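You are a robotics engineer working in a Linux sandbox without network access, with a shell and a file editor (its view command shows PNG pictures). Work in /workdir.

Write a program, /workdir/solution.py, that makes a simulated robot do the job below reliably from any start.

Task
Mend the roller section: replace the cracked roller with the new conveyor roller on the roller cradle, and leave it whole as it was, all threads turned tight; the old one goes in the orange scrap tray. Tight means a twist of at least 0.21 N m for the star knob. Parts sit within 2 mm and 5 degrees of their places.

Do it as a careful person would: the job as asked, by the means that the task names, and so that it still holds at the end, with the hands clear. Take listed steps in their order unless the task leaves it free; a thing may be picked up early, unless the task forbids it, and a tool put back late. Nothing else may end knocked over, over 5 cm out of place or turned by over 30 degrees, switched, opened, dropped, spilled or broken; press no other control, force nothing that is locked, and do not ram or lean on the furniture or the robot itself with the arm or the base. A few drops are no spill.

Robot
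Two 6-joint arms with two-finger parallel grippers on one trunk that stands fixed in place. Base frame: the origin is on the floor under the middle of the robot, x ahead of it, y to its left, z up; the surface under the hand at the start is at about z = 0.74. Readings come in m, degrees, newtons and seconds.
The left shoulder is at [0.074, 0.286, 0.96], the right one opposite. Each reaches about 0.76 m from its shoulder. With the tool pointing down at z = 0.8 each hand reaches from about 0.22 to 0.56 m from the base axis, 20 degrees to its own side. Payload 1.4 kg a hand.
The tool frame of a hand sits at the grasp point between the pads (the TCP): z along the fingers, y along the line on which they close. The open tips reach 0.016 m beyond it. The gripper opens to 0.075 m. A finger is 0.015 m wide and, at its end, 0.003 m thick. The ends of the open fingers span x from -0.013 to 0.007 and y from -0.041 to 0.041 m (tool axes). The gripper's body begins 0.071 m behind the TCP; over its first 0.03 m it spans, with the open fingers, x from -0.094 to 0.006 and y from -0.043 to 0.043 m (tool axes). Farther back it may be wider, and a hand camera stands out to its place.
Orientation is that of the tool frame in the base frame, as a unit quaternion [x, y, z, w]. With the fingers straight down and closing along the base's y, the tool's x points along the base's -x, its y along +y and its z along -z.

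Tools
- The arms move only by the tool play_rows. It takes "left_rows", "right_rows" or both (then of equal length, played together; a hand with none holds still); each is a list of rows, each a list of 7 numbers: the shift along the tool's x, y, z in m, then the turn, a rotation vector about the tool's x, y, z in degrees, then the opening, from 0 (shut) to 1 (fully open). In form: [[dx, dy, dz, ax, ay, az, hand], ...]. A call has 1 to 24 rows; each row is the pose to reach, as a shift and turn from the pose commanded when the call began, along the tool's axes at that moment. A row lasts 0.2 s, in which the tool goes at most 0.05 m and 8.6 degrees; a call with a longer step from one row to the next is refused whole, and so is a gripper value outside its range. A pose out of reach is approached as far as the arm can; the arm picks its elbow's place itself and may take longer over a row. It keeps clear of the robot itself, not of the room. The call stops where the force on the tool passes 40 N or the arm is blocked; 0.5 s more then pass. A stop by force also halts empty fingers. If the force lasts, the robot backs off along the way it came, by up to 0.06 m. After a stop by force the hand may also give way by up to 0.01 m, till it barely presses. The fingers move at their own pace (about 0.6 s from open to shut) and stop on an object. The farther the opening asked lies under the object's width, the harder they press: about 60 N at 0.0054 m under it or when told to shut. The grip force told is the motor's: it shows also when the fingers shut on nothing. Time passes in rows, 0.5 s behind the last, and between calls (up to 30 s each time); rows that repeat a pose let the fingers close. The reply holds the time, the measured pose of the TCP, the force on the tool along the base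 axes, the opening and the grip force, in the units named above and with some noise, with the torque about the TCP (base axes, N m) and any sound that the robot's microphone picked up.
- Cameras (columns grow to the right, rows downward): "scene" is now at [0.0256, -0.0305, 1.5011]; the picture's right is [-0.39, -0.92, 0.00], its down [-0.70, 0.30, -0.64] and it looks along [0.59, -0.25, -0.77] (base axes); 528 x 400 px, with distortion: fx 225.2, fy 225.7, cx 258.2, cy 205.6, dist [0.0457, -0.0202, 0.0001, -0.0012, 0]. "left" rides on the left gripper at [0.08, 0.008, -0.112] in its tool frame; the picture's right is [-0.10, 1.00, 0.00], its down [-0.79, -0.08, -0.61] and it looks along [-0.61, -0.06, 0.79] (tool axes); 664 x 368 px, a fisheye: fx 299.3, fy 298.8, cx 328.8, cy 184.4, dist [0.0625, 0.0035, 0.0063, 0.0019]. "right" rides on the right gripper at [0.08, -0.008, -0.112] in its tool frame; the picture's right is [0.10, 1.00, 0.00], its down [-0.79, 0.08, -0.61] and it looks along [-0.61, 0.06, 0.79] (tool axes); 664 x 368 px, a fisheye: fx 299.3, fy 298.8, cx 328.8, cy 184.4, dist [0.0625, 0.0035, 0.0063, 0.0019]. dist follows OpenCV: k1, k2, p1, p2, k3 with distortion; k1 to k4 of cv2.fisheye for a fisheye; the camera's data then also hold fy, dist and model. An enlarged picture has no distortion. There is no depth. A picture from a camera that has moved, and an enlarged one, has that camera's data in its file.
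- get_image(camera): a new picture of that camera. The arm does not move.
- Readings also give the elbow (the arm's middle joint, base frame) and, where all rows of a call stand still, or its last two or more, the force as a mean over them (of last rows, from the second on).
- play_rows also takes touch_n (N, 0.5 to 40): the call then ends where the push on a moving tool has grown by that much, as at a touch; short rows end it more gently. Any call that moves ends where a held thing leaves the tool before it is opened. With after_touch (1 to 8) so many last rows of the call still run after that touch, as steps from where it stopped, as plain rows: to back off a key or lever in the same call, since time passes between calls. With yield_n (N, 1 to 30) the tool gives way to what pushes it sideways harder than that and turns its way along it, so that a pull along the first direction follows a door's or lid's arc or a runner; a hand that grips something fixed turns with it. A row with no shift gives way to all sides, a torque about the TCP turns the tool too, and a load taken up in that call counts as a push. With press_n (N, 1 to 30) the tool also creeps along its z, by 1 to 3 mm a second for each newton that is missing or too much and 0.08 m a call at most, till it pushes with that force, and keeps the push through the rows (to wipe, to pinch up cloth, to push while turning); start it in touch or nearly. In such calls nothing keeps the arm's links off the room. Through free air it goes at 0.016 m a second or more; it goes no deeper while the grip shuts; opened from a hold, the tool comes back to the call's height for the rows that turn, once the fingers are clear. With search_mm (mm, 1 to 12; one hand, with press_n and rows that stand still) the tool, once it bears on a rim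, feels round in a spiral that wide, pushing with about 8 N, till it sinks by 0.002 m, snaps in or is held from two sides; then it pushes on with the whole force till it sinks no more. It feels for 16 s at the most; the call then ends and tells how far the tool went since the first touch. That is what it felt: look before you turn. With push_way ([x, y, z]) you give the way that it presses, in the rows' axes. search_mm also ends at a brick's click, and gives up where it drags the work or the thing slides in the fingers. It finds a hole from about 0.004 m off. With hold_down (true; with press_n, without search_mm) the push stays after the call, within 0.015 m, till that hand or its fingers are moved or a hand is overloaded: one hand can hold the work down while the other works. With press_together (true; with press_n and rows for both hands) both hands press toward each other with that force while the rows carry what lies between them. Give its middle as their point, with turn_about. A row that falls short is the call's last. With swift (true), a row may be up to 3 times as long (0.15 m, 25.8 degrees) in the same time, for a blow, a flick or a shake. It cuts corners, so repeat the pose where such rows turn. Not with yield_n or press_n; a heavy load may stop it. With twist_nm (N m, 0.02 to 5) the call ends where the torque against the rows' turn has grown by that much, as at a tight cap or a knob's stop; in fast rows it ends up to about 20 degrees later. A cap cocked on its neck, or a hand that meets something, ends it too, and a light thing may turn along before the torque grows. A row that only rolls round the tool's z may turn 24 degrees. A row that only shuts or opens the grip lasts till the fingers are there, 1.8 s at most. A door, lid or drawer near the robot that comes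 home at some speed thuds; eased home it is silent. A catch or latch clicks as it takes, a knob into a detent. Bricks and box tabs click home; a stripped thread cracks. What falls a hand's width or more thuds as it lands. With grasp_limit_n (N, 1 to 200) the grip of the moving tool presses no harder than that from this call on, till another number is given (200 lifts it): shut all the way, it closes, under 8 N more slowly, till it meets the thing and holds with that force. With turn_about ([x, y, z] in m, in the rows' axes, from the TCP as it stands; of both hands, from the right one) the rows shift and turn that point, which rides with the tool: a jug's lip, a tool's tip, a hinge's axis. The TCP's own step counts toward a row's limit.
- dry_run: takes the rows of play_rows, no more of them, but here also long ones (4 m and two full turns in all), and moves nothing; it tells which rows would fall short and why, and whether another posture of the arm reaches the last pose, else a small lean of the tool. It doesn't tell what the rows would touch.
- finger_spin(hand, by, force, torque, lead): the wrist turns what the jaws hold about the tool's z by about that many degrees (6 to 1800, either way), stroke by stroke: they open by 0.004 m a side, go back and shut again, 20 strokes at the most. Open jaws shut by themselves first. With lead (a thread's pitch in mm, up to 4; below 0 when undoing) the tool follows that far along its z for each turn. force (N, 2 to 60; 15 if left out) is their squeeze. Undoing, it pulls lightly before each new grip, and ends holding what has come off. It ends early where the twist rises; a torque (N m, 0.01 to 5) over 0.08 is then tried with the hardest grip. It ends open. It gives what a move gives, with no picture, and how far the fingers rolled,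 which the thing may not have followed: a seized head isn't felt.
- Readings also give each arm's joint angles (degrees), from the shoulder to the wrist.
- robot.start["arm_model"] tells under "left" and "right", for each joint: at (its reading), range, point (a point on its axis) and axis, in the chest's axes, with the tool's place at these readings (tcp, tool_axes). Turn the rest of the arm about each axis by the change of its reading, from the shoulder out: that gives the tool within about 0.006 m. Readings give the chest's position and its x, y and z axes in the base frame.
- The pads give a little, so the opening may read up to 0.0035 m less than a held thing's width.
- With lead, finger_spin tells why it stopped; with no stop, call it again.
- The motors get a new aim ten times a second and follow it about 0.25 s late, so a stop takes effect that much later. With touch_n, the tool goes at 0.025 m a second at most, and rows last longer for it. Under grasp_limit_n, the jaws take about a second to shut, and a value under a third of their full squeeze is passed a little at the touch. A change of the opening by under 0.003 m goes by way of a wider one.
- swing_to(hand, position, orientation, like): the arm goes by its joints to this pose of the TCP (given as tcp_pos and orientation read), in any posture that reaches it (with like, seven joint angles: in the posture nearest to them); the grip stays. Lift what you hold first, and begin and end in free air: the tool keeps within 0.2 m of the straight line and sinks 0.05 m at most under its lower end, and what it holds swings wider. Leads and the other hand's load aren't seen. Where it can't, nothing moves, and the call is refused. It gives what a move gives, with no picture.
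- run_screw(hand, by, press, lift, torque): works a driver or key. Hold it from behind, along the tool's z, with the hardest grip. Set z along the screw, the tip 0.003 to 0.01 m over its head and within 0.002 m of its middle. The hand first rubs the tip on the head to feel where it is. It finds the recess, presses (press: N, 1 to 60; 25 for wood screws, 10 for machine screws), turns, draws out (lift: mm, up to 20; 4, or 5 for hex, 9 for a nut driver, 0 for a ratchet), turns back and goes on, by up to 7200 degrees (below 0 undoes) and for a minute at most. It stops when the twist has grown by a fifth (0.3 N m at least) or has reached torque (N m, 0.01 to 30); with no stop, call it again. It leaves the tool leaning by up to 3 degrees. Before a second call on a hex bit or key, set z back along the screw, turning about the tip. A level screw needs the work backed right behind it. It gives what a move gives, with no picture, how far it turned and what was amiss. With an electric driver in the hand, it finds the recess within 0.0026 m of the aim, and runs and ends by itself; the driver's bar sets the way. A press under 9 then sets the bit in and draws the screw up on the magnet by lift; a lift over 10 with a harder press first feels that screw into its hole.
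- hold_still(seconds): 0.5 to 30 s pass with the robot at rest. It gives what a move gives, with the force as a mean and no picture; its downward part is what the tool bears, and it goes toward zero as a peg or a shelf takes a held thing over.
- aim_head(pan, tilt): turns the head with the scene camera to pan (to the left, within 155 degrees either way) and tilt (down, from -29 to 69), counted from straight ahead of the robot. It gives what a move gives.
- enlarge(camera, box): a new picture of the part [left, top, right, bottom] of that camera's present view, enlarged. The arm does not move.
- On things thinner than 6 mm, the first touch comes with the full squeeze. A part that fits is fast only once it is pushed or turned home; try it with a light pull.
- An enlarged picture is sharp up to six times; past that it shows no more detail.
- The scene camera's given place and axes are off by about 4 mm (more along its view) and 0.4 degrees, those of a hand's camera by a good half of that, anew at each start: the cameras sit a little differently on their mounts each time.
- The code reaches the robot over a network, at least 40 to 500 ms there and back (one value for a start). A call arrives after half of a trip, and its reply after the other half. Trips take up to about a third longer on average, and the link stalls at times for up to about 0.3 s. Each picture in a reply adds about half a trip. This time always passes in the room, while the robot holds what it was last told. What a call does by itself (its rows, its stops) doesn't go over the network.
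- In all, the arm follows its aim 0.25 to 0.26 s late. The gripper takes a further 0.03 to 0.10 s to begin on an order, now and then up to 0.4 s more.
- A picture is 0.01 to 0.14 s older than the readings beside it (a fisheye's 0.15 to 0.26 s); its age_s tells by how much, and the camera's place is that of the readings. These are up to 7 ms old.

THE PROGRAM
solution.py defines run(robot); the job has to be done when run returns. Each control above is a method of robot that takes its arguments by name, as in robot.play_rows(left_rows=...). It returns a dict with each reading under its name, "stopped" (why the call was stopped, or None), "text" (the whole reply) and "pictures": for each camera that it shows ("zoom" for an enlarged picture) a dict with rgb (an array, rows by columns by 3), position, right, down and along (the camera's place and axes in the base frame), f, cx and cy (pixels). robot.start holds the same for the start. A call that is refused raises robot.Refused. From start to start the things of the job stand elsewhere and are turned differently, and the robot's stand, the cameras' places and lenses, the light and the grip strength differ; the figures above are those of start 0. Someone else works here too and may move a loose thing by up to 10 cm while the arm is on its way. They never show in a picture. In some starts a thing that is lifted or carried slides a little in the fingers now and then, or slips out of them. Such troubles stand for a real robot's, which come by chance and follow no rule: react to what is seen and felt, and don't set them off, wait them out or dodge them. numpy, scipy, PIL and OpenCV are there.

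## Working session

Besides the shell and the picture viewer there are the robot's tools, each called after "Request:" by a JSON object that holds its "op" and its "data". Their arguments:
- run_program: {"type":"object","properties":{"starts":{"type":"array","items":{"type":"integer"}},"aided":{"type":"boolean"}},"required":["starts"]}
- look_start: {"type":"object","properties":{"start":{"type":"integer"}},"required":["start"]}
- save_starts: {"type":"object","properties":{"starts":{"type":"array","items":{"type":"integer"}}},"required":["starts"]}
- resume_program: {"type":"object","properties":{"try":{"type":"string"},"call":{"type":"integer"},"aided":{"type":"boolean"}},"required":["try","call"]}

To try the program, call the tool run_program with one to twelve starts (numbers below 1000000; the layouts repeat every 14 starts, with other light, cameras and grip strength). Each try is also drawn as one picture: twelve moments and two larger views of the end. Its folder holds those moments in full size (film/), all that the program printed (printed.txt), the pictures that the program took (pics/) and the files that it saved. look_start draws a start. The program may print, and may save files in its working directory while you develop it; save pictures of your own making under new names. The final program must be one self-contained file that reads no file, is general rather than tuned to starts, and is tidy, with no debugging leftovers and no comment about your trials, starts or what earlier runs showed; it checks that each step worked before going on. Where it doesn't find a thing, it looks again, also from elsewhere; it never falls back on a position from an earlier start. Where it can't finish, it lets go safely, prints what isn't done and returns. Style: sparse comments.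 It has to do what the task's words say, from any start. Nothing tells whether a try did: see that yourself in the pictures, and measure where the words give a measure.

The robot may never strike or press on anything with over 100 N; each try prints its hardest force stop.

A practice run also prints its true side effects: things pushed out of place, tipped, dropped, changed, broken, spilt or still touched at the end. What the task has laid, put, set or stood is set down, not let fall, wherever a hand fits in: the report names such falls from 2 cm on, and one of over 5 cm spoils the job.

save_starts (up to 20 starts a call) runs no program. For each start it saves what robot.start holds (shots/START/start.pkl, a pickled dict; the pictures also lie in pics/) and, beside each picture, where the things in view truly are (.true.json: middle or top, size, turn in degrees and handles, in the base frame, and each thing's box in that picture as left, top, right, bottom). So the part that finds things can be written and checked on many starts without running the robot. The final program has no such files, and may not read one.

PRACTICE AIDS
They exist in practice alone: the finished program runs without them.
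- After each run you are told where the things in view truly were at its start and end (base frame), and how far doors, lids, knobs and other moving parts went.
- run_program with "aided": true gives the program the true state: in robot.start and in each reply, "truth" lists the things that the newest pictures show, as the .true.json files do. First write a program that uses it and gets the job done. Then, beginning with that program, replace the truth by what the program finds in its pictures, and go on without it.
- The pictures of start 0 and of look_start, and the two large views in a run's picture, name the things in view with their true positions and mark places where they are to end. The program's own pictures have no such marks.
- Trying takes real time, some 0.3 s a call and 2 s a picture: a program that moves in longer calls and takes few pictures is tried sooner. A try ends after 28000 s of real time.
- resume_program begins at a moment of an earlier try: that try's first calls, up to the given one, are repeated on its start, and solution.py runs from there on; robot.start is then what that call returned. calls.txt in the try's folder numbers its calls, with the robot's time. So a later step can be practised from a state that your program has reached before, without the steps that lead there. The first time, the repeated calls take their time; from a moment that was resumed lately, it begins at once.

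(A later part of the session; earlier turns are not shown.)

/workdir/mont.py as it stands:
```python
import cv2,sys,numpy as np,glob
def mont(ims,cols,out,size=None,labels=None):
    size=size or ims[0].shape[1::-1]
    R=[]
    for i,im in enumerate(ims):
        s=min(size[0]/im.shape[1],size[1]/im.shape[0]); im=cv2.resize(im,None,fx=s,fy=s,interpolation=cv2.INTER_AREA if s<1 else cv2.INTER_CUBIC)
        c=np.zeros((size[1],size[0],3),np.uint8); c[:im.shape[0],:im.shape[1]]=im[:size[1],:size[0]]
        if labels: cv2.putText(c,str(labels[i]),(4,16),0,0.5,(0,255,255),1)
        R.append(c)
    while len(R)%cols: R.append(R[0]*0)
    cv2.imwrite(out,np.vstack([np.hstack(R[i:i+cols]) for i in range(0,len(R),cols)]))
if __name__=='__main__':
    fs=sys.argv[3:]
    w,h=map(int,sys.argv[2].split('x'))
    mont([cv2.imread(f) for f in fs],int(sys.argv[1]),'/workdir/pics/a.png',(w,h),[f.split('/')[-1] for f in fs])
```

View /workdir/pics/a.png

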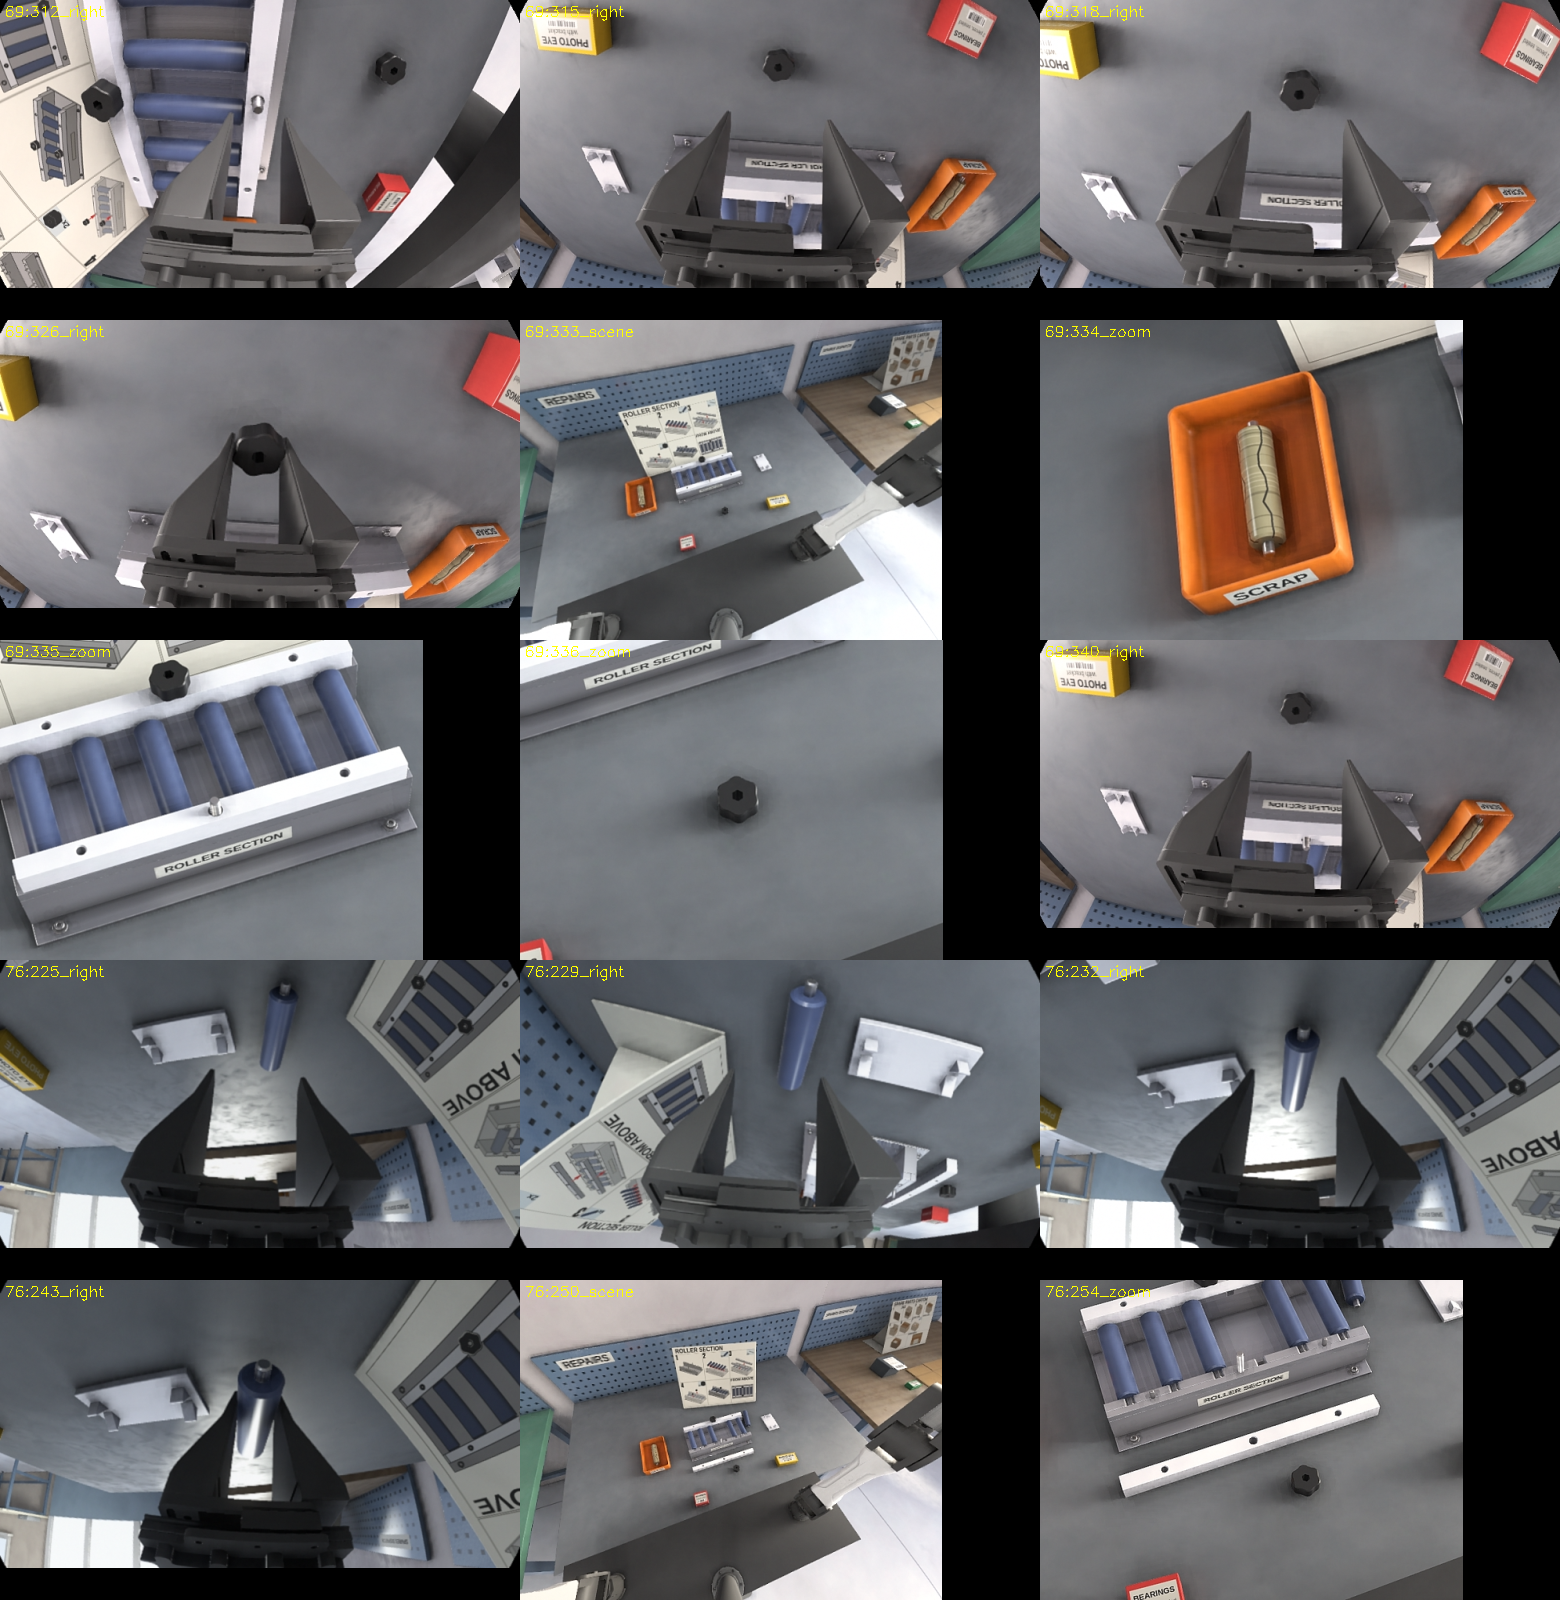

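```bash
cd /workdir && ls runs/033_start73/pics/*.png | xargs -n1 basename | sed 's/.png//' | tr '\n' ' '; echo; ls runs/033_start77/pics/*.png | xargs -n1 basename | sed 's/.png//' | tr '\n' ' '; echo;  ls runs/033_start79/pics/*.png | xargs -n1 basename | sed 's/.png//' | tr '\n' ' '
```

```text
000_left 000_right 000_scene 005_scene 006_zoom 008_scene 009_zoom 010_zoom 016_zoom 018_zoom 019_left 022_left 024_left 032_zoom 034_zoom 035_right 038_right 040_right 044_right 046_right 052_right 088_right 118_right 137_right 139_right 145_right 150_right 169_right 171_right 177_right 181_right 185_right 195_right 198_right 203_right 210_left 212_left 222_left 224_left 226_left 235_scene 236_zoom 237_zoom 238_zoom 239_zoom 240_zoom 245_right 247_right 249_right 251_right 260_right 265_right 269_right 275_right 279_right 283_right 303_right 306_right 309_right 319_right 323_right 326_right 344_right 347_right 349_right 358_right 361_right 379_right 398_right 419_right 439_right 458_right 485_right 516_right 519_right 521_right 526_right 555_right 569_right 574_right 599_right 
000_left 000_right 000_scene 005_scene 006_zoom 008_scene 009_zoom 010_zoom 016_zoom 018_zoom 019_left 021_left 024_left 032_zoom 034_zoom 035_right 038_right 040_right 044_right 051_right 084_right 110_right 129_right 131_right 137_right 143_right 159_right 161_right 166_right 172_right 176_right 182_right 184_right 189_right 196_left 198_left 206_left 208_left 210_left 219_scene 220_zoom 221_zoom 222_zoom 223_zoom 224_zoom 229_right 231_right 242_right 247_right 251_right 278_right 281_right 283_right 290_right 294_right 311_right 315_right 317_right 322_right 327_right 347_right 366_right 387_right 408_right 427_right 457_right 487_right 499_right 504_right 508_right 534_right 
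000_left 000_right 000_scene 005_scene 006_zoom 008_scene 009_zoom 010_zoom 016_zoom 018_zoom 019_left 022_left 024_left 032_zoom 035_zoom 036_right 038_right 041_right 045_right 047_right 054_right 086_right 114_right 133_right 135_right 141_right 145_right 162_right 164_right 169_right 175_right 183_right 185_right 190_right 198_left 200_left 205_left 207_left 209_left 218_scene 219_zoom 220_zoom 221_zoom 222_zoom 223_zoom 228_right 230_right 239_right 243_right 250_right 265_right 268_right 270_right 280_right 284_right 308_right 312_right 314_right 316_right 318_right 325_right 331_right 355_right 384_right 411_right 424_right 429_right 432_right 454_right 
```

Request:
{"op": "run_program", "data": {"starts": [81,82,83,84,85,86,87,88,89,90,91,92], "aided": false}}

```text
start 81: the program ran to its end; ended at 772 s after 427 calls; force stops 0; side effects: none; picture: runs/034_start81/film.png
truly, at the start (base frame, m): conveyor roller middle [0.515, -0.023, 0.785], turned -90.0 degrees; conveyor roller middle [0.515, -0.074, 0.785], turned -90.0 degrees; conveyor roller middle [0.515, -0.125, 0.785], turned -90.0 degrees; conveyor roller middle [0.53, -0.529, 0.752], turned -148.0 degrees; conveyor roller middle [0.515, -0.226, 0.785], turned -90.0 degrees; conveyor roller middle [0.515, -0.277, 0.785], turned -90.0 degrees; guide rail middle [0.455, -0.15, 0.8], turned -90.0 degrees; guide rail middle [0.575, -0.15, 0.8], turned -90.0 degrees; star knob middle [0.455, -0.15, 0.82], turned -90.0 degrees; star knob middle [0.575, -0.15, 0.82], turned -90.0 degrees; cracked roller middle [0.515, -0.175, 0.785], turned -90.0 degrees; orange scrap tray top [0.515, 0.16, 0.744], turned -90.0 degrees; bearing box middle [0.24, 0.01, 0.757], turned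 -95.0 degrees; photo eye box middle [0.28, -0.41, 0.755], turned -98.0 degrees; scrap tray middle [0.515, 0.16, 0.757], turned -90.0 degrees; roller cradle middle [0.515, -0.448, 0.749], turned -90.0 degrees
truly, at the end (base frame, m): conveyor roller middle [0.515, -0.023, 0.785], turned -90.0 degrees; conveyor roller middle [0.515, -0.074, 0.785], turned -90.0 degrees; conveyor roller middle [0.515, -0.125, 0.785], turned -90.0 degrees; conveyor roller middle [0.516, -0.175, 0.785], turned -90.0 degrees; conveyor roller middle [0.515, -0.226, 0.785], turned -90.0 degrees; conveyor roller middle [0.515, -0.277, 0.785], turned -90.0 degrees; guide rail middle [0.455, -0.15, 0.8], turned -90.0 degrees; guide rail middle [0.575, -0.15, 0.8], turned -90.0 degrees; star knob middle [0.455, -0.15, 0.82], turned 16.0 degrees; star knob middle [0.575, -0.15, 0.82], turned -122.0 degrees; cracked roller middle [0.519, 0.159, 0.757], turned -90.0 degrees; orange scrap tray top [0.515, 0.16, 0.744], turned -90.0 degrees; photo eye box middle [0.28, -0.41, 0.755], turned -98.0 degrees

start 82: the program ran to its end; ended at 668 s after 431 calls; force stops 0; side effects: none; picture: runs/034_start82/film.png
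truly, at the start (base frame, m): conveyor roller middle [0.515, -0.073, 0.785], turned -90.0 degrees; conveyor roller middle [0.515, -0.124, 0.785], turned -90.0 degrees; conveyor roller middle [0.515, -0.175, 0.785], turned -90.0 degrees; conveyor roller middle [0.39, -0.559, 0.752], turned 135.0 degrees; conveyor roller middle [0.515, -0.276, 0.785], turned -90.0 degrees; conveyor roller middle [0.515, -0.327, 0.785], turned -90.0 degrees; guide rail middle [0.455, -0.2, 0.8], turned -90.0 degrees; guide rail middle [0.575, -0.2, 0.8], turned -90.0 degrees; star knob middle [0.455, -0.2, 0.82], turned -90.0 degrees; star knob middle [0.575, -0.2, 0.82], turned -90.0 degrees; cracked roller middle [0.515, -0.225, 0.785], turned -90.0 degrees; orange scrap tray top [0.515, 0.11, 0.744], turned -90.0 degrees; bearing box middle [0.24, -0.04, 0.757], turned -95.0 degrees; photo eye box middle [0.28, -0.46, 0.755], turned -98.0 degrees; scrap tray middle [0.515, 0.11, 0.757], turned -90.0 degrees; roller cradle middle [0.515, -0.5, 0.749], turned -90.0 degrees
truly, at the end (base frame, m): conveyor roller middle [0.515, -0.073, 0.785], turned -90.0 degrees; conveyor roller middle [0.515, -0.124, 0.785], turned -90.0 degrees; conveyor roller middle [0.515, -0.175, 0.785], turned -90.0 degrees; conveyor roller middle [0.516, -0.225, 0.785], turned 90.0 degrees; conveyor roller middle [0.515, -0.276, 0.785], turned -90.0 degrees; conveyor roller middle [0.515, -0.327, 0.785], turned -90.0 degrees; guide rail middle [0.455, -0.2, 0.8], turned -90.0 degrees; guide rail middle [0.575, -0.2, 0.8], turned -90.0 degrees; star knob middle [0.455, -0.2, 0.82], turned 26.0 degrees; star knob middle [0.575, -0.2, 0.82], turned -122.0 degrees; cracked roller middle [0.516, 0.109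, 0.756], turned -90.0 degrees; orange scrap tray top [0.515, 0.11, 0.744], turned -90.0 degrees; photo eye box middle [0.28, -0.46, 0.755], turned -98.0 degrees

start 83: the program ran to its end; ended at 755 s after 426 calls; force stops 0; side effects: none; picture: runs/034_start83/film.png
truly, at the start (base frame, m): conveyor roller middle [0.515, 0.027, 0.785], turned -90.0 degrees; conveyor roller middle [0.515, -0.024, 0.785], turned -90.0 degrees; conveyor roller middle [0.515, -0.075, 0.785], turned -90.0 degrees; conveyor roller middle [0.55, -0.308, 0.752], turned 110.0 degrees; conveyor roller middle [0.515, -0.176, 0.785], turned -90.0 degrees; conveyor roller middle [0.515, -0.227, 0.785], turned -90.0 degrees; guide rail middle [0.455, -0.1, 0.8], turned -90.0 degrees; guide rail middle [0.575, -0.1, 0.8], turned -90.0 degrees; star knob middle [0.455, -0.1, 0.82], turned -90.0 degrees; star knob middle [0.575, -0.1, 0.82], turned -90.0 degrees; cracked roller middle [0.515, -0.125, 0.785], turned -90.0 degrees; orange scrap tray top [0.515, 0.21, 0.744], turned -90.0 degrees; bearing box middle [0.24, 0.06, 0.757], turned -95.0 degrees; photo eye box middle [0.28, -0.36, 0.755], turned -98.0 degrees; scrap tray middle [0.515, 0.21, 0.757], turned -90.0 degrees; roller cradle middle [0.515, -0.4, 0.749], turned -90.0 degrees
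truly, at the end (base frame, m): conveyor roller middle [0.515, 0.027, 0.785], turned -90.0 degrees; conveyor roller middle [0.515, -0.024, 0.785], turned -90.0 degrees; conveyor roller middle [0.515, -0.075, 0.785], turned -90.0 degrees; conveyor roller middle [0.516, -0.125, 0.785], turned 90.0 degrees; conveyor roller middle [0.515, -0.176, 0.785], turned -90.0 degrees; conveyor roller middle [0.515, -0.227, 0.785], turned -90.0 degrees; guide rail middle [0.455, -0.1, 0.8], turned -90.0 degrees; guide rail middle [0.575, -0.1, 0.8], turned -90.0 degrees; star knob middle [0.455, -0.1, 0.82], turned 15.0 degrees; star knob middle [0.575, -0.1, 0.82], turned -120.0 degrees; cracked roller middle [0.517, 0.21, 0.756], turned -90.0 degrees; orange scrap tray top [0.515, 0.21, 0.744], turned -90.0 degrees; photo eye box middle [0.28, -0.36, 0.755], turned -98.0 degrees

start 84: the program ran to its end; ended at 722 s after 420 calls; force stops 0; side effects: none; picture: runs/034_start84/film.png
truly, at the start (base frame, m): conveyor roller middle [0.515, -0.073, 0.785], turned -90.0 degrees; conveyor roller middle [0.515, -0.124, 0.785], turned -90.0 degrees; conveyor roller middle [0.515, -0.175, 0.785], turned -90.0 degrees; conveyor roller middle [0.3, -0.313, 0.753], turned 175.0 degrees; conveyor roller middle [0.515, -0.276, 0.785], turned -90.0 degrees; conveyor roller middle [0.515, -0.327, 0.785], turned -90.0 degrees; guide rail middle [0.455, -0.2, 0.8], turned -90.0 degrees; guide rail middle [0.575, -0.2, 0.8], turned -90.0 degrees; star knob middle [0.455, -0.2, 0.82], turned -90.0 degrees; star knob middle [0.575, -0.2, 0.82], turned -90.0 degrees; cracked roller middle [0.515, -0.225, 0.785], turned -90.0 degrees; orange scrap tray top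 [0.515, 0.11, 0.744], turned -90.0 degrees; bearing box middle [0.24, -0.04, 0.757], turned -95.0 degrees; photo eye box middle [0.28, -0.46, 0.755], turned -98.0 degrees; scrap tray middle [0.515, 0.11, 0.757], turned -90.0 degrees; roller cradle middle [0.515, -0.5, 0.749], turned -90.0 degrees
truly, at the end (base frame, m): conveyor roller middle [0.515, -0.073, 0.785], turned -90.0 degrees; conveyor roller middle [0.515, -0.124, 0.785], turned -90.0 degrees; conveyor roller middle [0.515, -0.175, 0.785], turned -90.0 degrees; conveyor roller middle [0.516, -0.226, 0.785], turned -90.0 degrees; conveyor roller middle [0.515, -0.276, 0.785], turned -90.0 degrees; conveyor roller middle [0.515, -0.327, 0.785], turned -90.0 degrees; guide rail middle [0.455, -0.2, 0.8], turned -90.0 degrees; guide rail middle [0.575, -0.2, 0.8], turned -90.0 degrees; star knob middle [0.455, -0.2, 0.82], turned 18.0 degrees; star knob middle [0.575, -0.2, 0.82], turned -122.0 degrees; cracked roller middle [0.516, 0.109, 0.757], turned -90.0 degrees; orange scrap tray top [0.515, 0.11, 0.744], turned -90.0 degrees; photo eye box middle [0.28, -0.46, 0.755], turned -98.0 degrees

start 85: the program ran to its end; ended at 665 s after 413 calls; force stops 0; side effects: none; picture: runs/034_start85/film.png
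truly, at the start (base frame, m): conveyor roller middle [0.515, -0.023, 0.785], turned -90.0 degrees; conveyor roller middle [0.515, -0.074, 0.785], turned -90.0 degrees; conveyor roller middle [0.515, -0.125, 0.785], turned -90.0 degrees; conveyor roller middle [0.662, -0.376, 0.752], turned -171.0 degrees; conveyor roller middle [0.515, -0.226, 0.785], turned -90.0 degrees; conveyor roller middle [0.515, -0.277, 0.785], turned -90.0 degrees; guide rail middle [0.455, -0.15, 0.8], turned -90.0 degrees; guide rail middle [0.575, -0.15, 0.8], turned -90.0 degrees; star knob middle [0.455, -0.15, 0.82], turned -90.0 degrees; star knob middle [0.575, -0.15, 0.82], turned -90.0 degrees; cracked roller middle [0.515, -0.175, 0.785], turned -90.0 degrees; orange scrap tray top [0.515, 0.16, 0.744], turned -90.0 degrees; bearing box middle [0.24, 0.01, 0.757], turned -95.0 degrees; photo eye box middle [0.28, -0.41, 0.755], turned -98.0 degrees; scrap tray middle [0.515, 0.16, 0.757], turned -90.0 degrees; roller cradle middle [0.515, -0.45, 0.749], turned -90.0 degrees
truly, at the end (base frame, m): conveyor roller middle [0.515, -0.023, 0.785], turned -90.0 degrees; conveyor roller middle [0.515, -0.074, 0.785], turned -90.0 degrees; conveyor roller middle [0.515, -0.125, 0.785], turned -90.0 degrees; conveyor roller middle [0.516, -0.175, 0.785], turned -90.0 degrees; conveyor roller middle [0.515, -0.226, 0.785], turned -90.0 degrees; conveyor roller middle [0.515, -0.277, 0.785], turned -90.0 degrees; guide rail middle [0.455, -0.15, 0.8], turned -90.0 degrees; guide rail middle [0.575, -0.15, 0.8], turned -90.0 degrees; star knob middle [0.455, -0.15, 0.82], turned 19.0 degrees; star knob middle [0.575, -0.15, 0.82], turned -125.0 degrees; cracked roller middle [0.518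, 0.159, 0.756], turned -90.0 degrees; orange scrap tray top [0.515, 0.16, 0.744], turned -90.0 degrees; photo eye box middle [0.28, -0.41, 0.755], turned -98.0 degrees

start 86: the program ran to its end; ended at 703 s after 431 calls; force stops 0; side effects: none; picture: runs/034_start86/film.png
truly, at the start (base frame, m): conveyor roller middle [0.515, 0.027, 0.785], turned -90.0 degrees; conveyor roller middle [0.515, -0.024, 0.785], turned -90.0 degrees; conveyor roller middle [0.515, -0.075, 0.785], turned -90.0 degrees; conveyor roller middle [0.382, -0.305, 0.752], turned 167.0 degrees; conveyor roller middle [0.515, -0.176, 0.785], turned -90.0 degrees; conveyor roller middle [0.515, -0.227, 0.785], turned -90.0 degrees; guide rail middle [0.455, -0.1, 0.8], turned -90.0 degrees; guide rail middle [0.575, -0.1, 0.8], turned -90.0 degrees; star knob middle [0.455, -0.1, 0.82], turned -90.0 degrees; star knob middle [0.575, -0.1, 0.82], turned -90.0 degrees; cracked roller middle [0.515, -0.125, 0.785], turned -90.0 degrees; orange scrap tray top [0.515, 0.21, 0.744], turned -90.0 degrees; bearing box middle [0.24, 0.06, 0.757], turned -95.0 degrees; photo eye box middle [0.28, -0.36, 0.755], turned -98.0 degrees; scrap tray middle [0.515, 0.21, 0.757], turned -90.0 degrees; roller cradle middle [0.515, -0.4, 0.749], turned -90.0 degrees
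truly, at the end (base frame, m): conveyor roller middle [0.515, 0.027, 0.785], turned -90.0 degrees; conveyor roller middle [0.515, -0.024, 0.785], turned -90.0 degrees; conveyor roller middle [0.515, -0.075, 0.785], turned -90.0 degrees; conveyor roller middle [0.516, -0.125, 0.785], turned 90.0 degrees; conveyor roller middle [0.515, -0.176, 0.785], turned -90.0 degrees; conveyor roller middle [0.515, -0.227, 0.785], turned -90.0 degrees; guide rail middle [0.455, -0.1, 0.8], turned -90.0 degrees; guide rail middle [0.575, -0.1, 0.8], turned -90.0 degrees; star knob middle [0.455, -0.1, 0.82], turned 18.0 degrees; star knob middle [0.575, -0.1, 0.82], turned -125.0 degrees; cracked roller middle [0.514, 0.21, 0.756], turned -90.0 degrees; orange scrap tray top [0.515, 0.21, 0.744], turned -90.0 degrees; photo eye box middle [0.28, -0.36, 0.755], turned -98.0 degrees

start 87: the program ran to its end; ended at 702 s after 464 calls; force stops 0; side effects: none; picture: runs/034_start87/film.png
truly, at the start (base frame, m): conveyor roller middle [0.515, -0.073, 0.785], turned -90.0 degrees; conveyor roller middle [0.515, -0.124, 0.785], turned -90.0 degrees; conveyor roller middle [0.515, -0.175, 0.785], turned -90.0 degrees; conveyor roller middle [0.522, -0.602, 0.752], turned -45.0 degrees; conveyor roller middle [0.515, -0.276, 0.785], turned -90.0 degrees; conveyor roller middle [0.515, -0.327, 0.785], turned -90.0 degrees; guide rail middle [0.455, -0.2, 0.8], turned -90.0 degrees; guide rail middle [0.575, -0.2, 0.8], turned -90.0 degrees; star knob middle [0.455, -0.2, 0.82], turned -90.0 degrees; star knob middle [0.575, -0.2, 0.82], turned -90.0 degrees; cracked roller middle [0.515, -0.225, 0.785], turned -90.0 degrees; orange scrap tray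 top [0.515, 0.11, 0.744], turned -90.0 degrees; bearing box middle [0.24, -0.04, 0.757], turned -95.0 degrees; photo eye box middle [0.28, -0.46, 0.755], turned -98.0 degrees; scrap tray middle [0.515, 0.11, 0.757], turned -90.0 degrees; roller cradle middle [0.515, -0.5, 0.749], turned -90.0 degrees
truly, at the end (base frame, m): conveyor roller middle [0.515, -0.073, 0.785], turned -90.0 degrees; conveyor roller middle [0.515, -0.124, 0.785], turned -90.0 degrees; conveyor roller middle [0.515, -0.175, 0.785], turned -90.0 degrees; conveyor roller middle [0.516, -0.225, 0.785], turned -90.0 degrees; conveyor roller middle [0.515, -0.276, 0.785], turned -90.0 degrees; conveyor roller middle [0.515, -0.327, 0.785], turned -90.0 degrees; guide rail middle [0.455, -0.199, 0.8], turned -90.0 degrees; guide rail middle [0.575, -0.2, 0.8], turned -90.0 degrees; star knob middle [0.455, -0.2, 0.82], turned 20.0 degrees; star knob middle [0.575, -0.2, 0.82], turned -122.0 degrees; cracked roller middle [0.518, 0.11, 0.756], turned -90.0 degrees; orange scrap tray top [0.515, 0.11, 0.744], turned -90.0 degrees; photo eye box middle [0.28, -0.46, 0.755], turned -98.0 degrees

start 88: the program ran to its end; ended at 714 s after 441 calls; force stops 0; side effects: none; picture: runs/034_start88/film.png
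truly, at the start (base frame, m): conveyor roller middle [0.515, -0.073, 0.785], turned -90.0 degrees; conveyor roller middle [0.515, -0.124, 0.785], turned -90.0 degrees; conveyor roller middle [0.515, -0.175, 0.785], turned -90.0 degrees; conveyor roller middle [0.64, -0.361, 0.752], turned -179.0 degrees; conveyor roller middle [0.515, -0.276, 0.785], turned -90.0 degrees; conveyor roller middle [0.515, -0.327, 0.785], turned -90.0 degrees; guide rail middle [0.455, -0.2, 0.8], turned -90.0 degrees; guide rail middle [0.575, -0.2, 0.8], turned -90.0 degrees; star knob middle [0.455, -0.2, 0.82], turned -90.0 degrees; star knob middle [0.575, -0.2, 0.82], turned -90.0 degrees; cracked roller middle [0.515, -0.225, 0.785], turned -90.0 degrees; orange scrap tray top [0.515, 0.11, 0.744], turned -90.0 degrees; bearing box middle [0.24, -0.04, 0.757], turned -95.0 degrees; photo eye box middle [0.28, -0.46, 0.755], turned -98.0 degrees; scrap tray middle [0.515, 0.11, 0.757], turned -90.0 degrees; roller cradle middle [0.515, -0.5, 0.749], turned -90.0 degrees
truly, at the end (base frame, m): conveyor roller middle [0.515, -0.073, 0.785], turned -90.0 degrees; conveyor roller middle [0.515, -0.124, 0.785], turned -90.0 degrees; conveyor roller middle [0.515, -0.175, 0.785], turned -90.0 degrees; conveyor roller middle [0.516, -0.225, 0.785], turned -90.0 degrees; conveyor roller middle [0.515, -0.276, 0.785], turned -90.0 degrees; conveyor roller middle [0.515, -0.327, 0.785], turned -90.0 degrees; guide rail middle [0.455, -0.2, 0.8], turned -90.0 degrees; guide rail middle [0.575, -0.2, 0.8], turned -90.0 degrees; star knob middle [0.455, -0.2, 0.82], turned 19.0 degrees; star knob middle [0.575, -0.2, 0.82], turned -125.0 degrees; cracked roller middle [0.518, 0.109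, 0.756], turned -90.0 degrees; orange scrap tray top [0.515, 0.11, 0.744], turned -90.0 degrees; photo eye box middle [0.28, -0.46, 0.755], turned -98.0 degrees

start 89: the program ran to its end; ended at 761 s after 437 calls; force stops 0; side effects: none; picture: runs/034_start89/film.png
truly, at the start (base frame, m): conveyor roller middle [0.515, 0.027, 0.785], turned -90.0 degrees; conveyor roller middle [0.515, -0.024, 0.785], turned -90.0 degrees; conveyor roller middle [0.515, -0.075, 0.785], turned -90.0 degrees; conveyor roller middle [0.328, -0.141, 0.752], turned 19.0 degrees; conveyor roller middle [0.515, -0.176, 0.785], turned -90.0 degrees; conveyor roller middle [0.515, -0.227, 0.785], turned -90.0 degrees; guide rail middle [0.455, -0.1, 0.8], turned -90.0 degrees; guide rail middle [0.575, -0.1, 0.8], turned -90.0 degrees; star knob middle [0.455, -0.1, 0.82], turned -90.0 degrees; star knob middle [0.575, -0.1, 0.82], turned -90.0 degrees; cracked roller middle [0.515, -0.125, 0.785], turned -90.0 degrees; orange scrap tray top [0.515, 0.21, 0.744], turned -90.0 degrees; bearing box middle [0.24, 0.06, 0.757], turned -95.0 degrees; photo eye box middle [0.28, -0.36, 0.755], turned -98.0 degrees; scrap tray middle [0.515, 0.21, 0.757], turned -90.0 degrees; roller cradle middle [0.515, -0.4, 0.749], turned -90.0 degrees
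truly, at the end (base frame, m): conveyor roller middle [0.515, 0.027, 0.785], turned -90.0 degrees; conveyor roller middle [0.515, -0.024, 0.785], turned -90.0 degrees; conveyor roller middle [0.515, -0.075, 0.785], turned -90.0 degrees; conveyor roller middle [0.515, -0.125, 0.785], turned -90.0 degrees; conveyor roller middle [0.515, -0.176, 0.785], turned -90.0 degrees; conveyor roller middle [0.515, -0.227, 0.785], turned -90.0 degrees; guide rail middle [0.455, -0.099, 0.8], turned -90.0 degrees; guide rail middle [0.575, -0.1, 0.8], turned -90.0 degrees; star knob middle [0.455, -0.1, 0.82], turned 11.0 degrees; star knob middle [0.575, -0.1, 0.82], turned -124.0 degrees; cracked roller middle [0.517, 0.21, 0.756], turned -90.0 degrees; orange scrap tray top [0.515, 0.21, 0.744], turned -90.0 degrees; photo eye box middle [0.28, -0.36, 0.755], turned -98.0 degrees

start 90: the program ran to its end; ended at 730 s after 428 calls; force stops 0; side effects: none; picture: runs/034_start90/film.png
truly, at the start (base frame, m): conveyor roller middle [0.515, -0.023, 0.785], turned -90.0 degrees; conveyor roller middle [0.515, -0.074, 0.785], turned -90.0 degrees; conveyor roller middle [0.515, -0.125, 0.785], turned -90.0 degrees; conveyor roller middle [0.611, -0.451, 0.752], turned 170.0 degrees; conveyor roller middle [0.515, -0.226, 0.785], turned -90.0 degrees; conveyor roller middle [0.515, -0.277, 0.785], turned -90.0 degrees; guide rail middle [0.455, -0.15, 0.8], turned -90.0 degrees; guide rail middle [0.575, -0.15, 0.8], turned -90.0 degrees; star knob middle [0.455, -0.15, 0.82], turned -90.0 degrees; star knob middle [0.575, -0.15, 0.82], turned -90.0 degrees; cracked roller middle [0.515, -0.175, 0.785], turned -90.0 degrees; orange scrap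 tray top [0.515, 0.16, 0.744], turned -90.0 degrees; bearing box middle [0.24, 0.01, 0.757], turned -95.0 degrees; photo eye box middle [0.28, -0.41, 0.755], turned -98.0 degrees; scrap tray middle [0.515, 0.16, 0.757], turned -90.0 degrees; roller cradle middle [0.515, -0.45, 0.749], turned -90.0 degrees
truly, at the end (base frame, m): conveyor roller middle [0.515, -0.023, 0.785], turned -90.0 degrees; conveyor roller middle [0.515, -0.074, 0.785], turned -90.0 degrees; conveyor roller middle [0.515, -0.125, 0.785], turned -90.0 degrees; conveyor roller middle [0.516, -0.176, 0.785], turned -90.0 degrees; conveyor roller middle [0.515, -0.226, 0.785], turned -90.0 degrees; conveyor roller middle [0.515, -0.277, 0.785], turned -90.0 degrees; guide rail middle [0.455, -0.15, 0.8], turned -90.0 degrees; guide rail middle [0.575, -0.15, 0.8], turned -90.0 degrees; star knob middle [0.455, -0.15, 0.82], turned 24.0 degrees; star knob middle [0.575, -0.15, 0.82], turned -125.0 degrees; cracked roller middle [0.518, 0.158, 0.757], turned -90.0 degrees; orange scrap tray top [0.515, 0.16, 0.744], turned -90.0 degrees; photo eye box middle [0.28, -0.41, 0.755], turned -98.0 degrees

start 91: the program ran to its end; ended at 681 s after 435 calls; force stops 0; side effects: none; picture: runs/034_start91/film.png
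truly, at the start (base frame, m): conveyor roller middle [0.515, 0.027, 0.785], turned -90.0 degrees; conveyor roller middle [0.515, -0.024, 0.785], turned -90.0 degrees; conveyor roller middle [0.515, -0.075, 0.785], turned -90.0 degrees; conveyor roller middle [0.671, -0.376, 0.752], turned 66.0 degrees; conveyor roller middle [0.515, -0.176, 0.785], turned -90.0 degrees; conveyor roller middle [0.515, -0.227, 0.785], turned -90.0 degrees; guide rail middle [0.455, -0.1, 0.8], turned -90.0 degrees; guide rail middle [0.575, -0.1, 0.8], turned -90.0 degrees; star knob middle [0.455, -0.1, 0.82], turned -90.0 degrees; star knob middle [0.575, -0.1, 0.82], turned -90.0 degrees; cracked roller middle [0.515, -0.125, 0.785], turned -90.0 degrees; orange scrap tray top [0.515, 0.21, 0.744], turned -90.0 degrees; bearing box middle [0.24, 0.06, 0.757], turned -95.0 degrees; photo eye box middle [0.28, -0.36, 0.755], turned -98.0 degrees; scrap tray middle [0.515, 0.21, 0.757], turned -90.0 degrees; roller cradle middle [0.515, -0.4, 0.749], turned -90.0 degrees
truly, at the end (base frame, m): conveyor roller middle [0.515, 0.027, 0.785], turned -90.0 degrees; conveyor roller middle [0.515, -0.024, 0.785], turned -90.0 degrees; conveyor roller middle [0.515, -0.075, 0.785], turned -90.0 degrees; conveyor roller middle [0.516, -0.125, 0.785], turned 90.0 degrees; conveyor roller middle [0.515, -0.176, 0.785], turned -90.0 degrees; conveyor roller middle [0.515, -0.227, 0.785], turned -90.0 degrees; guide rail middle [0.455, -0.1, 0.8], turned -90.0 degrees; guide rail middle [0.575, -0.1, 0.8], turned -90.0 degrees; star knob middle [0.455, -0.1, 0.82], turned 13.0 degrees; star knob middle [0.575, -0.1, 0.82], turned -127.0 degrees; cracked roller middle [0.516, 0.212, 0.756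], turned -90.0 degrees; orange scrap tray top [0.515, 0.21, 0.744], turned -90.0 degrees; photo eye box middle [0.28, -0.36, 0.755], turned -98.0 degrees

start 92: the program ran to its end; ended at 700 s after 400 calls; force stops 0; side effects: none; picture: runs/034_start92/film.png
truly, at the start (base frame, m): conveyor roller middle [0.515, -0.023, 0.785], turned -90.0 degrees; conveyor roller middle [0.515, -0.074, 0.785], turned -90.0 degrees; conveyor roller middle [0.515, -0.125, 0.785], turned -90.0 degrees; conveyor roller middle [0.35, -0.205, 0.752], turned -157.0 degrees; conveyor roller middle [0.515, -0.226, 0.785], turned -90.0 degrees; conveyor roller middle [0.515, -0.277, 0.785], turned -90.0 degrees; guide rail middle [0.455, -0.15, 0.8], turned -90.0 degrees; guide rail middle [0.575, -0.15, 0.8], turned -90.0 degrees; star knob middle [0.455, -0.15, 0.82], turned -90.0 degrees; star knob middle [0.575, -0.15, 0.82], turned -90.0 degrees; cracked roller middle [0.515, -0.175, 0.785], turned -90.0 degrees; orange scrap tray top [0.515, 0.16, 0.744], turned -90.0 degrees; bearing box middle [0.24, 0.01, 0.757], turned -95.0 degrees; photo eye box middle [0.28, -0.41, 0.755], turned -98.0 degrees; scrap tray middle [0.515, 0.16, 0.757], turned -90.0 degrees; roller cradle middle [0.515, -0.45, 0.749], turned -90.0 degrees
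truly, at the end (base frame, m): conveyor roller middle [0.515, -0.023, 0.785], turned -90.0 degrees; conveyor roller middle [0.515, -0.074, 0.785], turned -90.0 degrees; conveyor roller middle [0.515, -0.125, 0.785], turned -90.0 degrees; conveyor roller middle [0.516, -0.175, 0.785], turned -90.0 degrees; conveyor roller middle [0.515, -0.226, 0.785], turned -90.0 degrees; conveyor roller middle [0.515, -0.277, 0.785], turned -90.0 degrees; guide rail middle [0.455, -0.15, 0.8], turned -90.0 degrees; guide rail middle [0.575, -0.15, 0.8], turned -90.0 degrees; star knob middle [0.455, -0.15, 0.82], turned 24.0 degrees; star knob middle [0.575, -0.15, 0.82], turned -123.0 degrees; cracked roller middle [0.517, 0.16, 0.756], turned -90.0 degrees; orange scrap tray top [0.515, 0.16, 0.744], turned -90.0 degrees; photo eye box middle [0.28, -0.41, 0.755], turned -98.0 degrees
```

```bash
cd /workdir; for s in 81 82 83 84 85 86 87 88 89 90 91 92; do echo "$s: printed $(wc -c < runs/034_start$s/printed.txt) B; $(grep aim_head runs/034_start$s/calls.txt | awk '{printf "#%s@%ss ", $1, $2}')"; done; cmp solution.py runs/034_start81/solution.py && cmp solution.py runs/033_start69/solution.py && echo same file; ls runs/034_start81/film; grep -c "Mz" runs/031_start57/log.txt; for s in 57 60 63; do echo "-- $s"; tail -42 runs/031_start$s/log.txt | grep -o "Mz [-0-9.]*" | tr '\n' ' '; echo; done
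```

```text
81: printed 0 B; #3@10.9s #6@14.9s #189@355.8s 
82: printed 0 B; #3@9.8s #6@12.6s #187@304.2s 
83: printed 0 B; #3@9.0s #6@12.7s #195@349.4s 
84: printed 0 B; #3@10.4s #6@14.0s #186@331.4s 
85: printed 0 B; #3@9.9s #6@12.7s #190@308.1s 
86: printed 0 B; #3@8.5s #6@11.2s #193@324.8s 
87: printed 0 B; #3@10.0s #6@12.8s #184@301.6s 
88: printed 0 B; #3@9.8s #6@13.0s #187@310.4s 
89: printed 0 B; #3@9.4s #6@12.7s #194@348.2s 
90: printed 0 B; #3@10.0s #6@13.0s #186@315.7s 
91: printed 0 B; #3@8.8s #6@11.7s #198@315.2s 
92: printed 0 B; #3@10.5s #6@13.6s #187@350.9s 
same file
00_0s.png
01_37s.png
02_65s.png
03_102s.png
04_134s.png
05_198s.png
06_250s.png
07_352s.png
08_421s.png
09_579s.png
10_684s.png
11_772s.png
408
-- 57
Mz 0.55 Mz 0.16 Mz 0.00 Mz 0.01 Mz 0.00 Mz -0.02 Mz -0.01 Mz -0.01 Mz -0.02 Mz 0.01 Mz 0.00 Mz 0.02 Mz -0.03 Mz -0.03 Mz 0.05 Mz 0.01 Mz 0.10 Mz 0.10 Mz 0.20 Mz 0.35 Mz 0.27 Mz 0.36 Mz 0.42 Mz 0.37 Mz 0.44 Mz 0.42 Mz 0.60 Mz 0.13 Mz 0.05 Mz -0.01 Mz -0.01 Mz 0.03 Mz 0.00 Mz 0.00 
-- 60
Mz 0.32 Mz 0.33 Mz 0.39 Mz 0.38 Mz 0.49 Mz 0.57 Mz 0.19 Mz 0.03 Mz 0.02 Mz 0.02 Mz 0.01 Mz -0.03 Mz 0.01 Mz -0.03 Mz 0.02 Mz -0.01 Mz 0.06 Mz 0.10 Mz 0.11 Mz 0.14 Mz 0.17 Mz 0.34 Mz 0.23 Mz 0.29 Mz 0.35 Mz 0.38 Mz 0.42 Mz 0.42 Mz 0.47 Mz 0.03 Mz 0.03 Mz 0.00 Mz -0.01 Mz 0.04 Mz 0.02 Mz 0.01 
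-- 63
Mz 0.34 Mz 0.37 Mz 0.46 Mz 0.47 Mz 0.16 Mz 0.05 Mz -0.04 Mz 0.01 Mz 0.00 Mz 0.02 Mz -0.03 Mz -0.02 Mz -0.01 Mz 0.01 Mz -0.05 Mz 0.03 Mz 0.02 Mz 0.03 Mz 0.06 Mz 0.10 Mz 0.13 Mz 0.19 Mz 0.19 Mz 0.28 Mz 0.38 Mz 0.29 Mz 0.37 Mz 0.47 Mz 0.45 Mz 0.01 Mz 0.03 Mz 0.02 Mz 0.03 Mz 0.00 Mz 0.00 Mz 0.04 
```

```bash
cd /workdir && cat > m3.py <<'E'
import glob, cv2
from mont import mont
ims=[];lab=[]
for s in range(81,93):
    im=cv2.imread(sorted(glob.glob(f'runs/034_start{s}/film/11_*.png'))[0]); h,w=im.shape[:2]
    ims.append(cv2.resize(im[int(.33*h):int(.83*h),int(.15*w):int(.75*w)],None,fx=2,fy=2,interpolation=cv2.INTER_CUBIC)); lab.append(str(s))
mont(ims,3,'/workdir/pics/a.png',(520,330),lab)
E
python3 m3.py; grep -nE "open\(\"|open\('|pickle|truth|import " solution.py
```

```text
11:import cv2
12:import numpy as np
13:from scipy.spatial.transform import Rotation
```

View /workdir/pics/a.png

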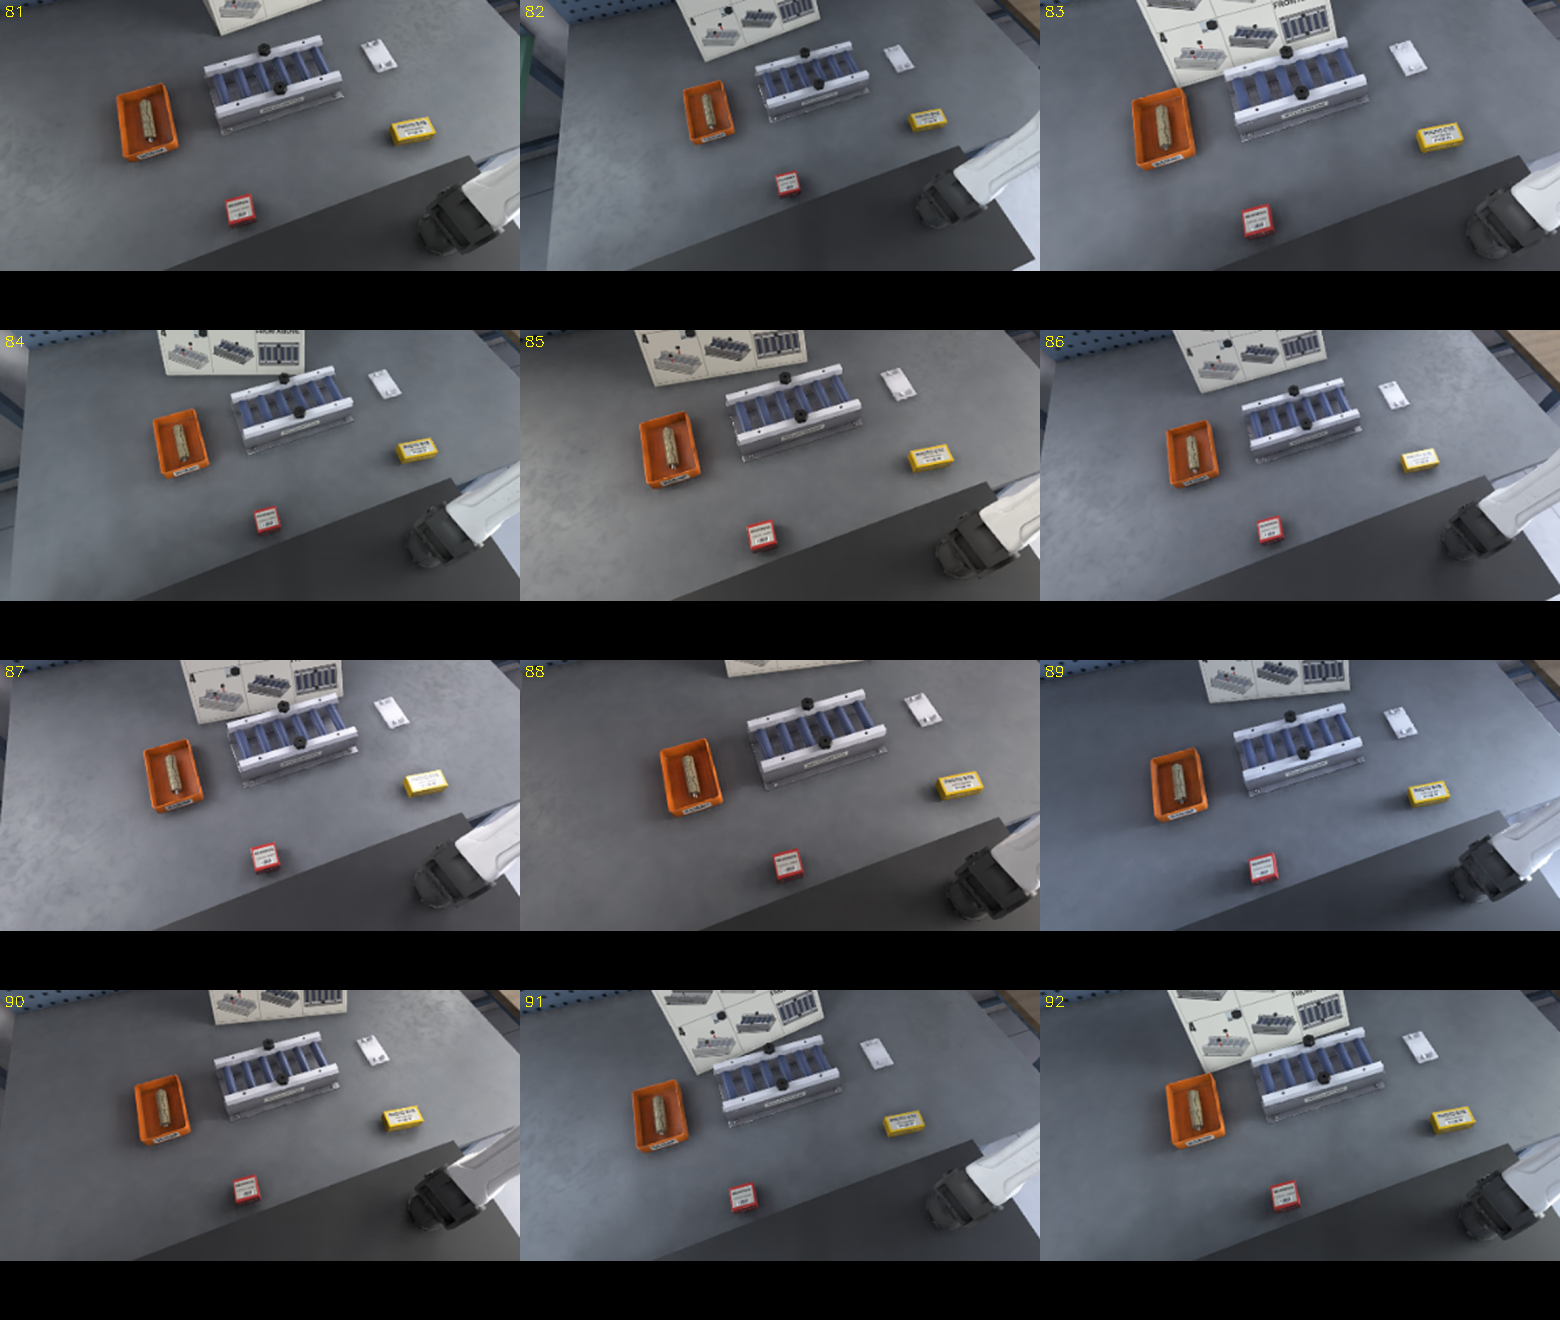

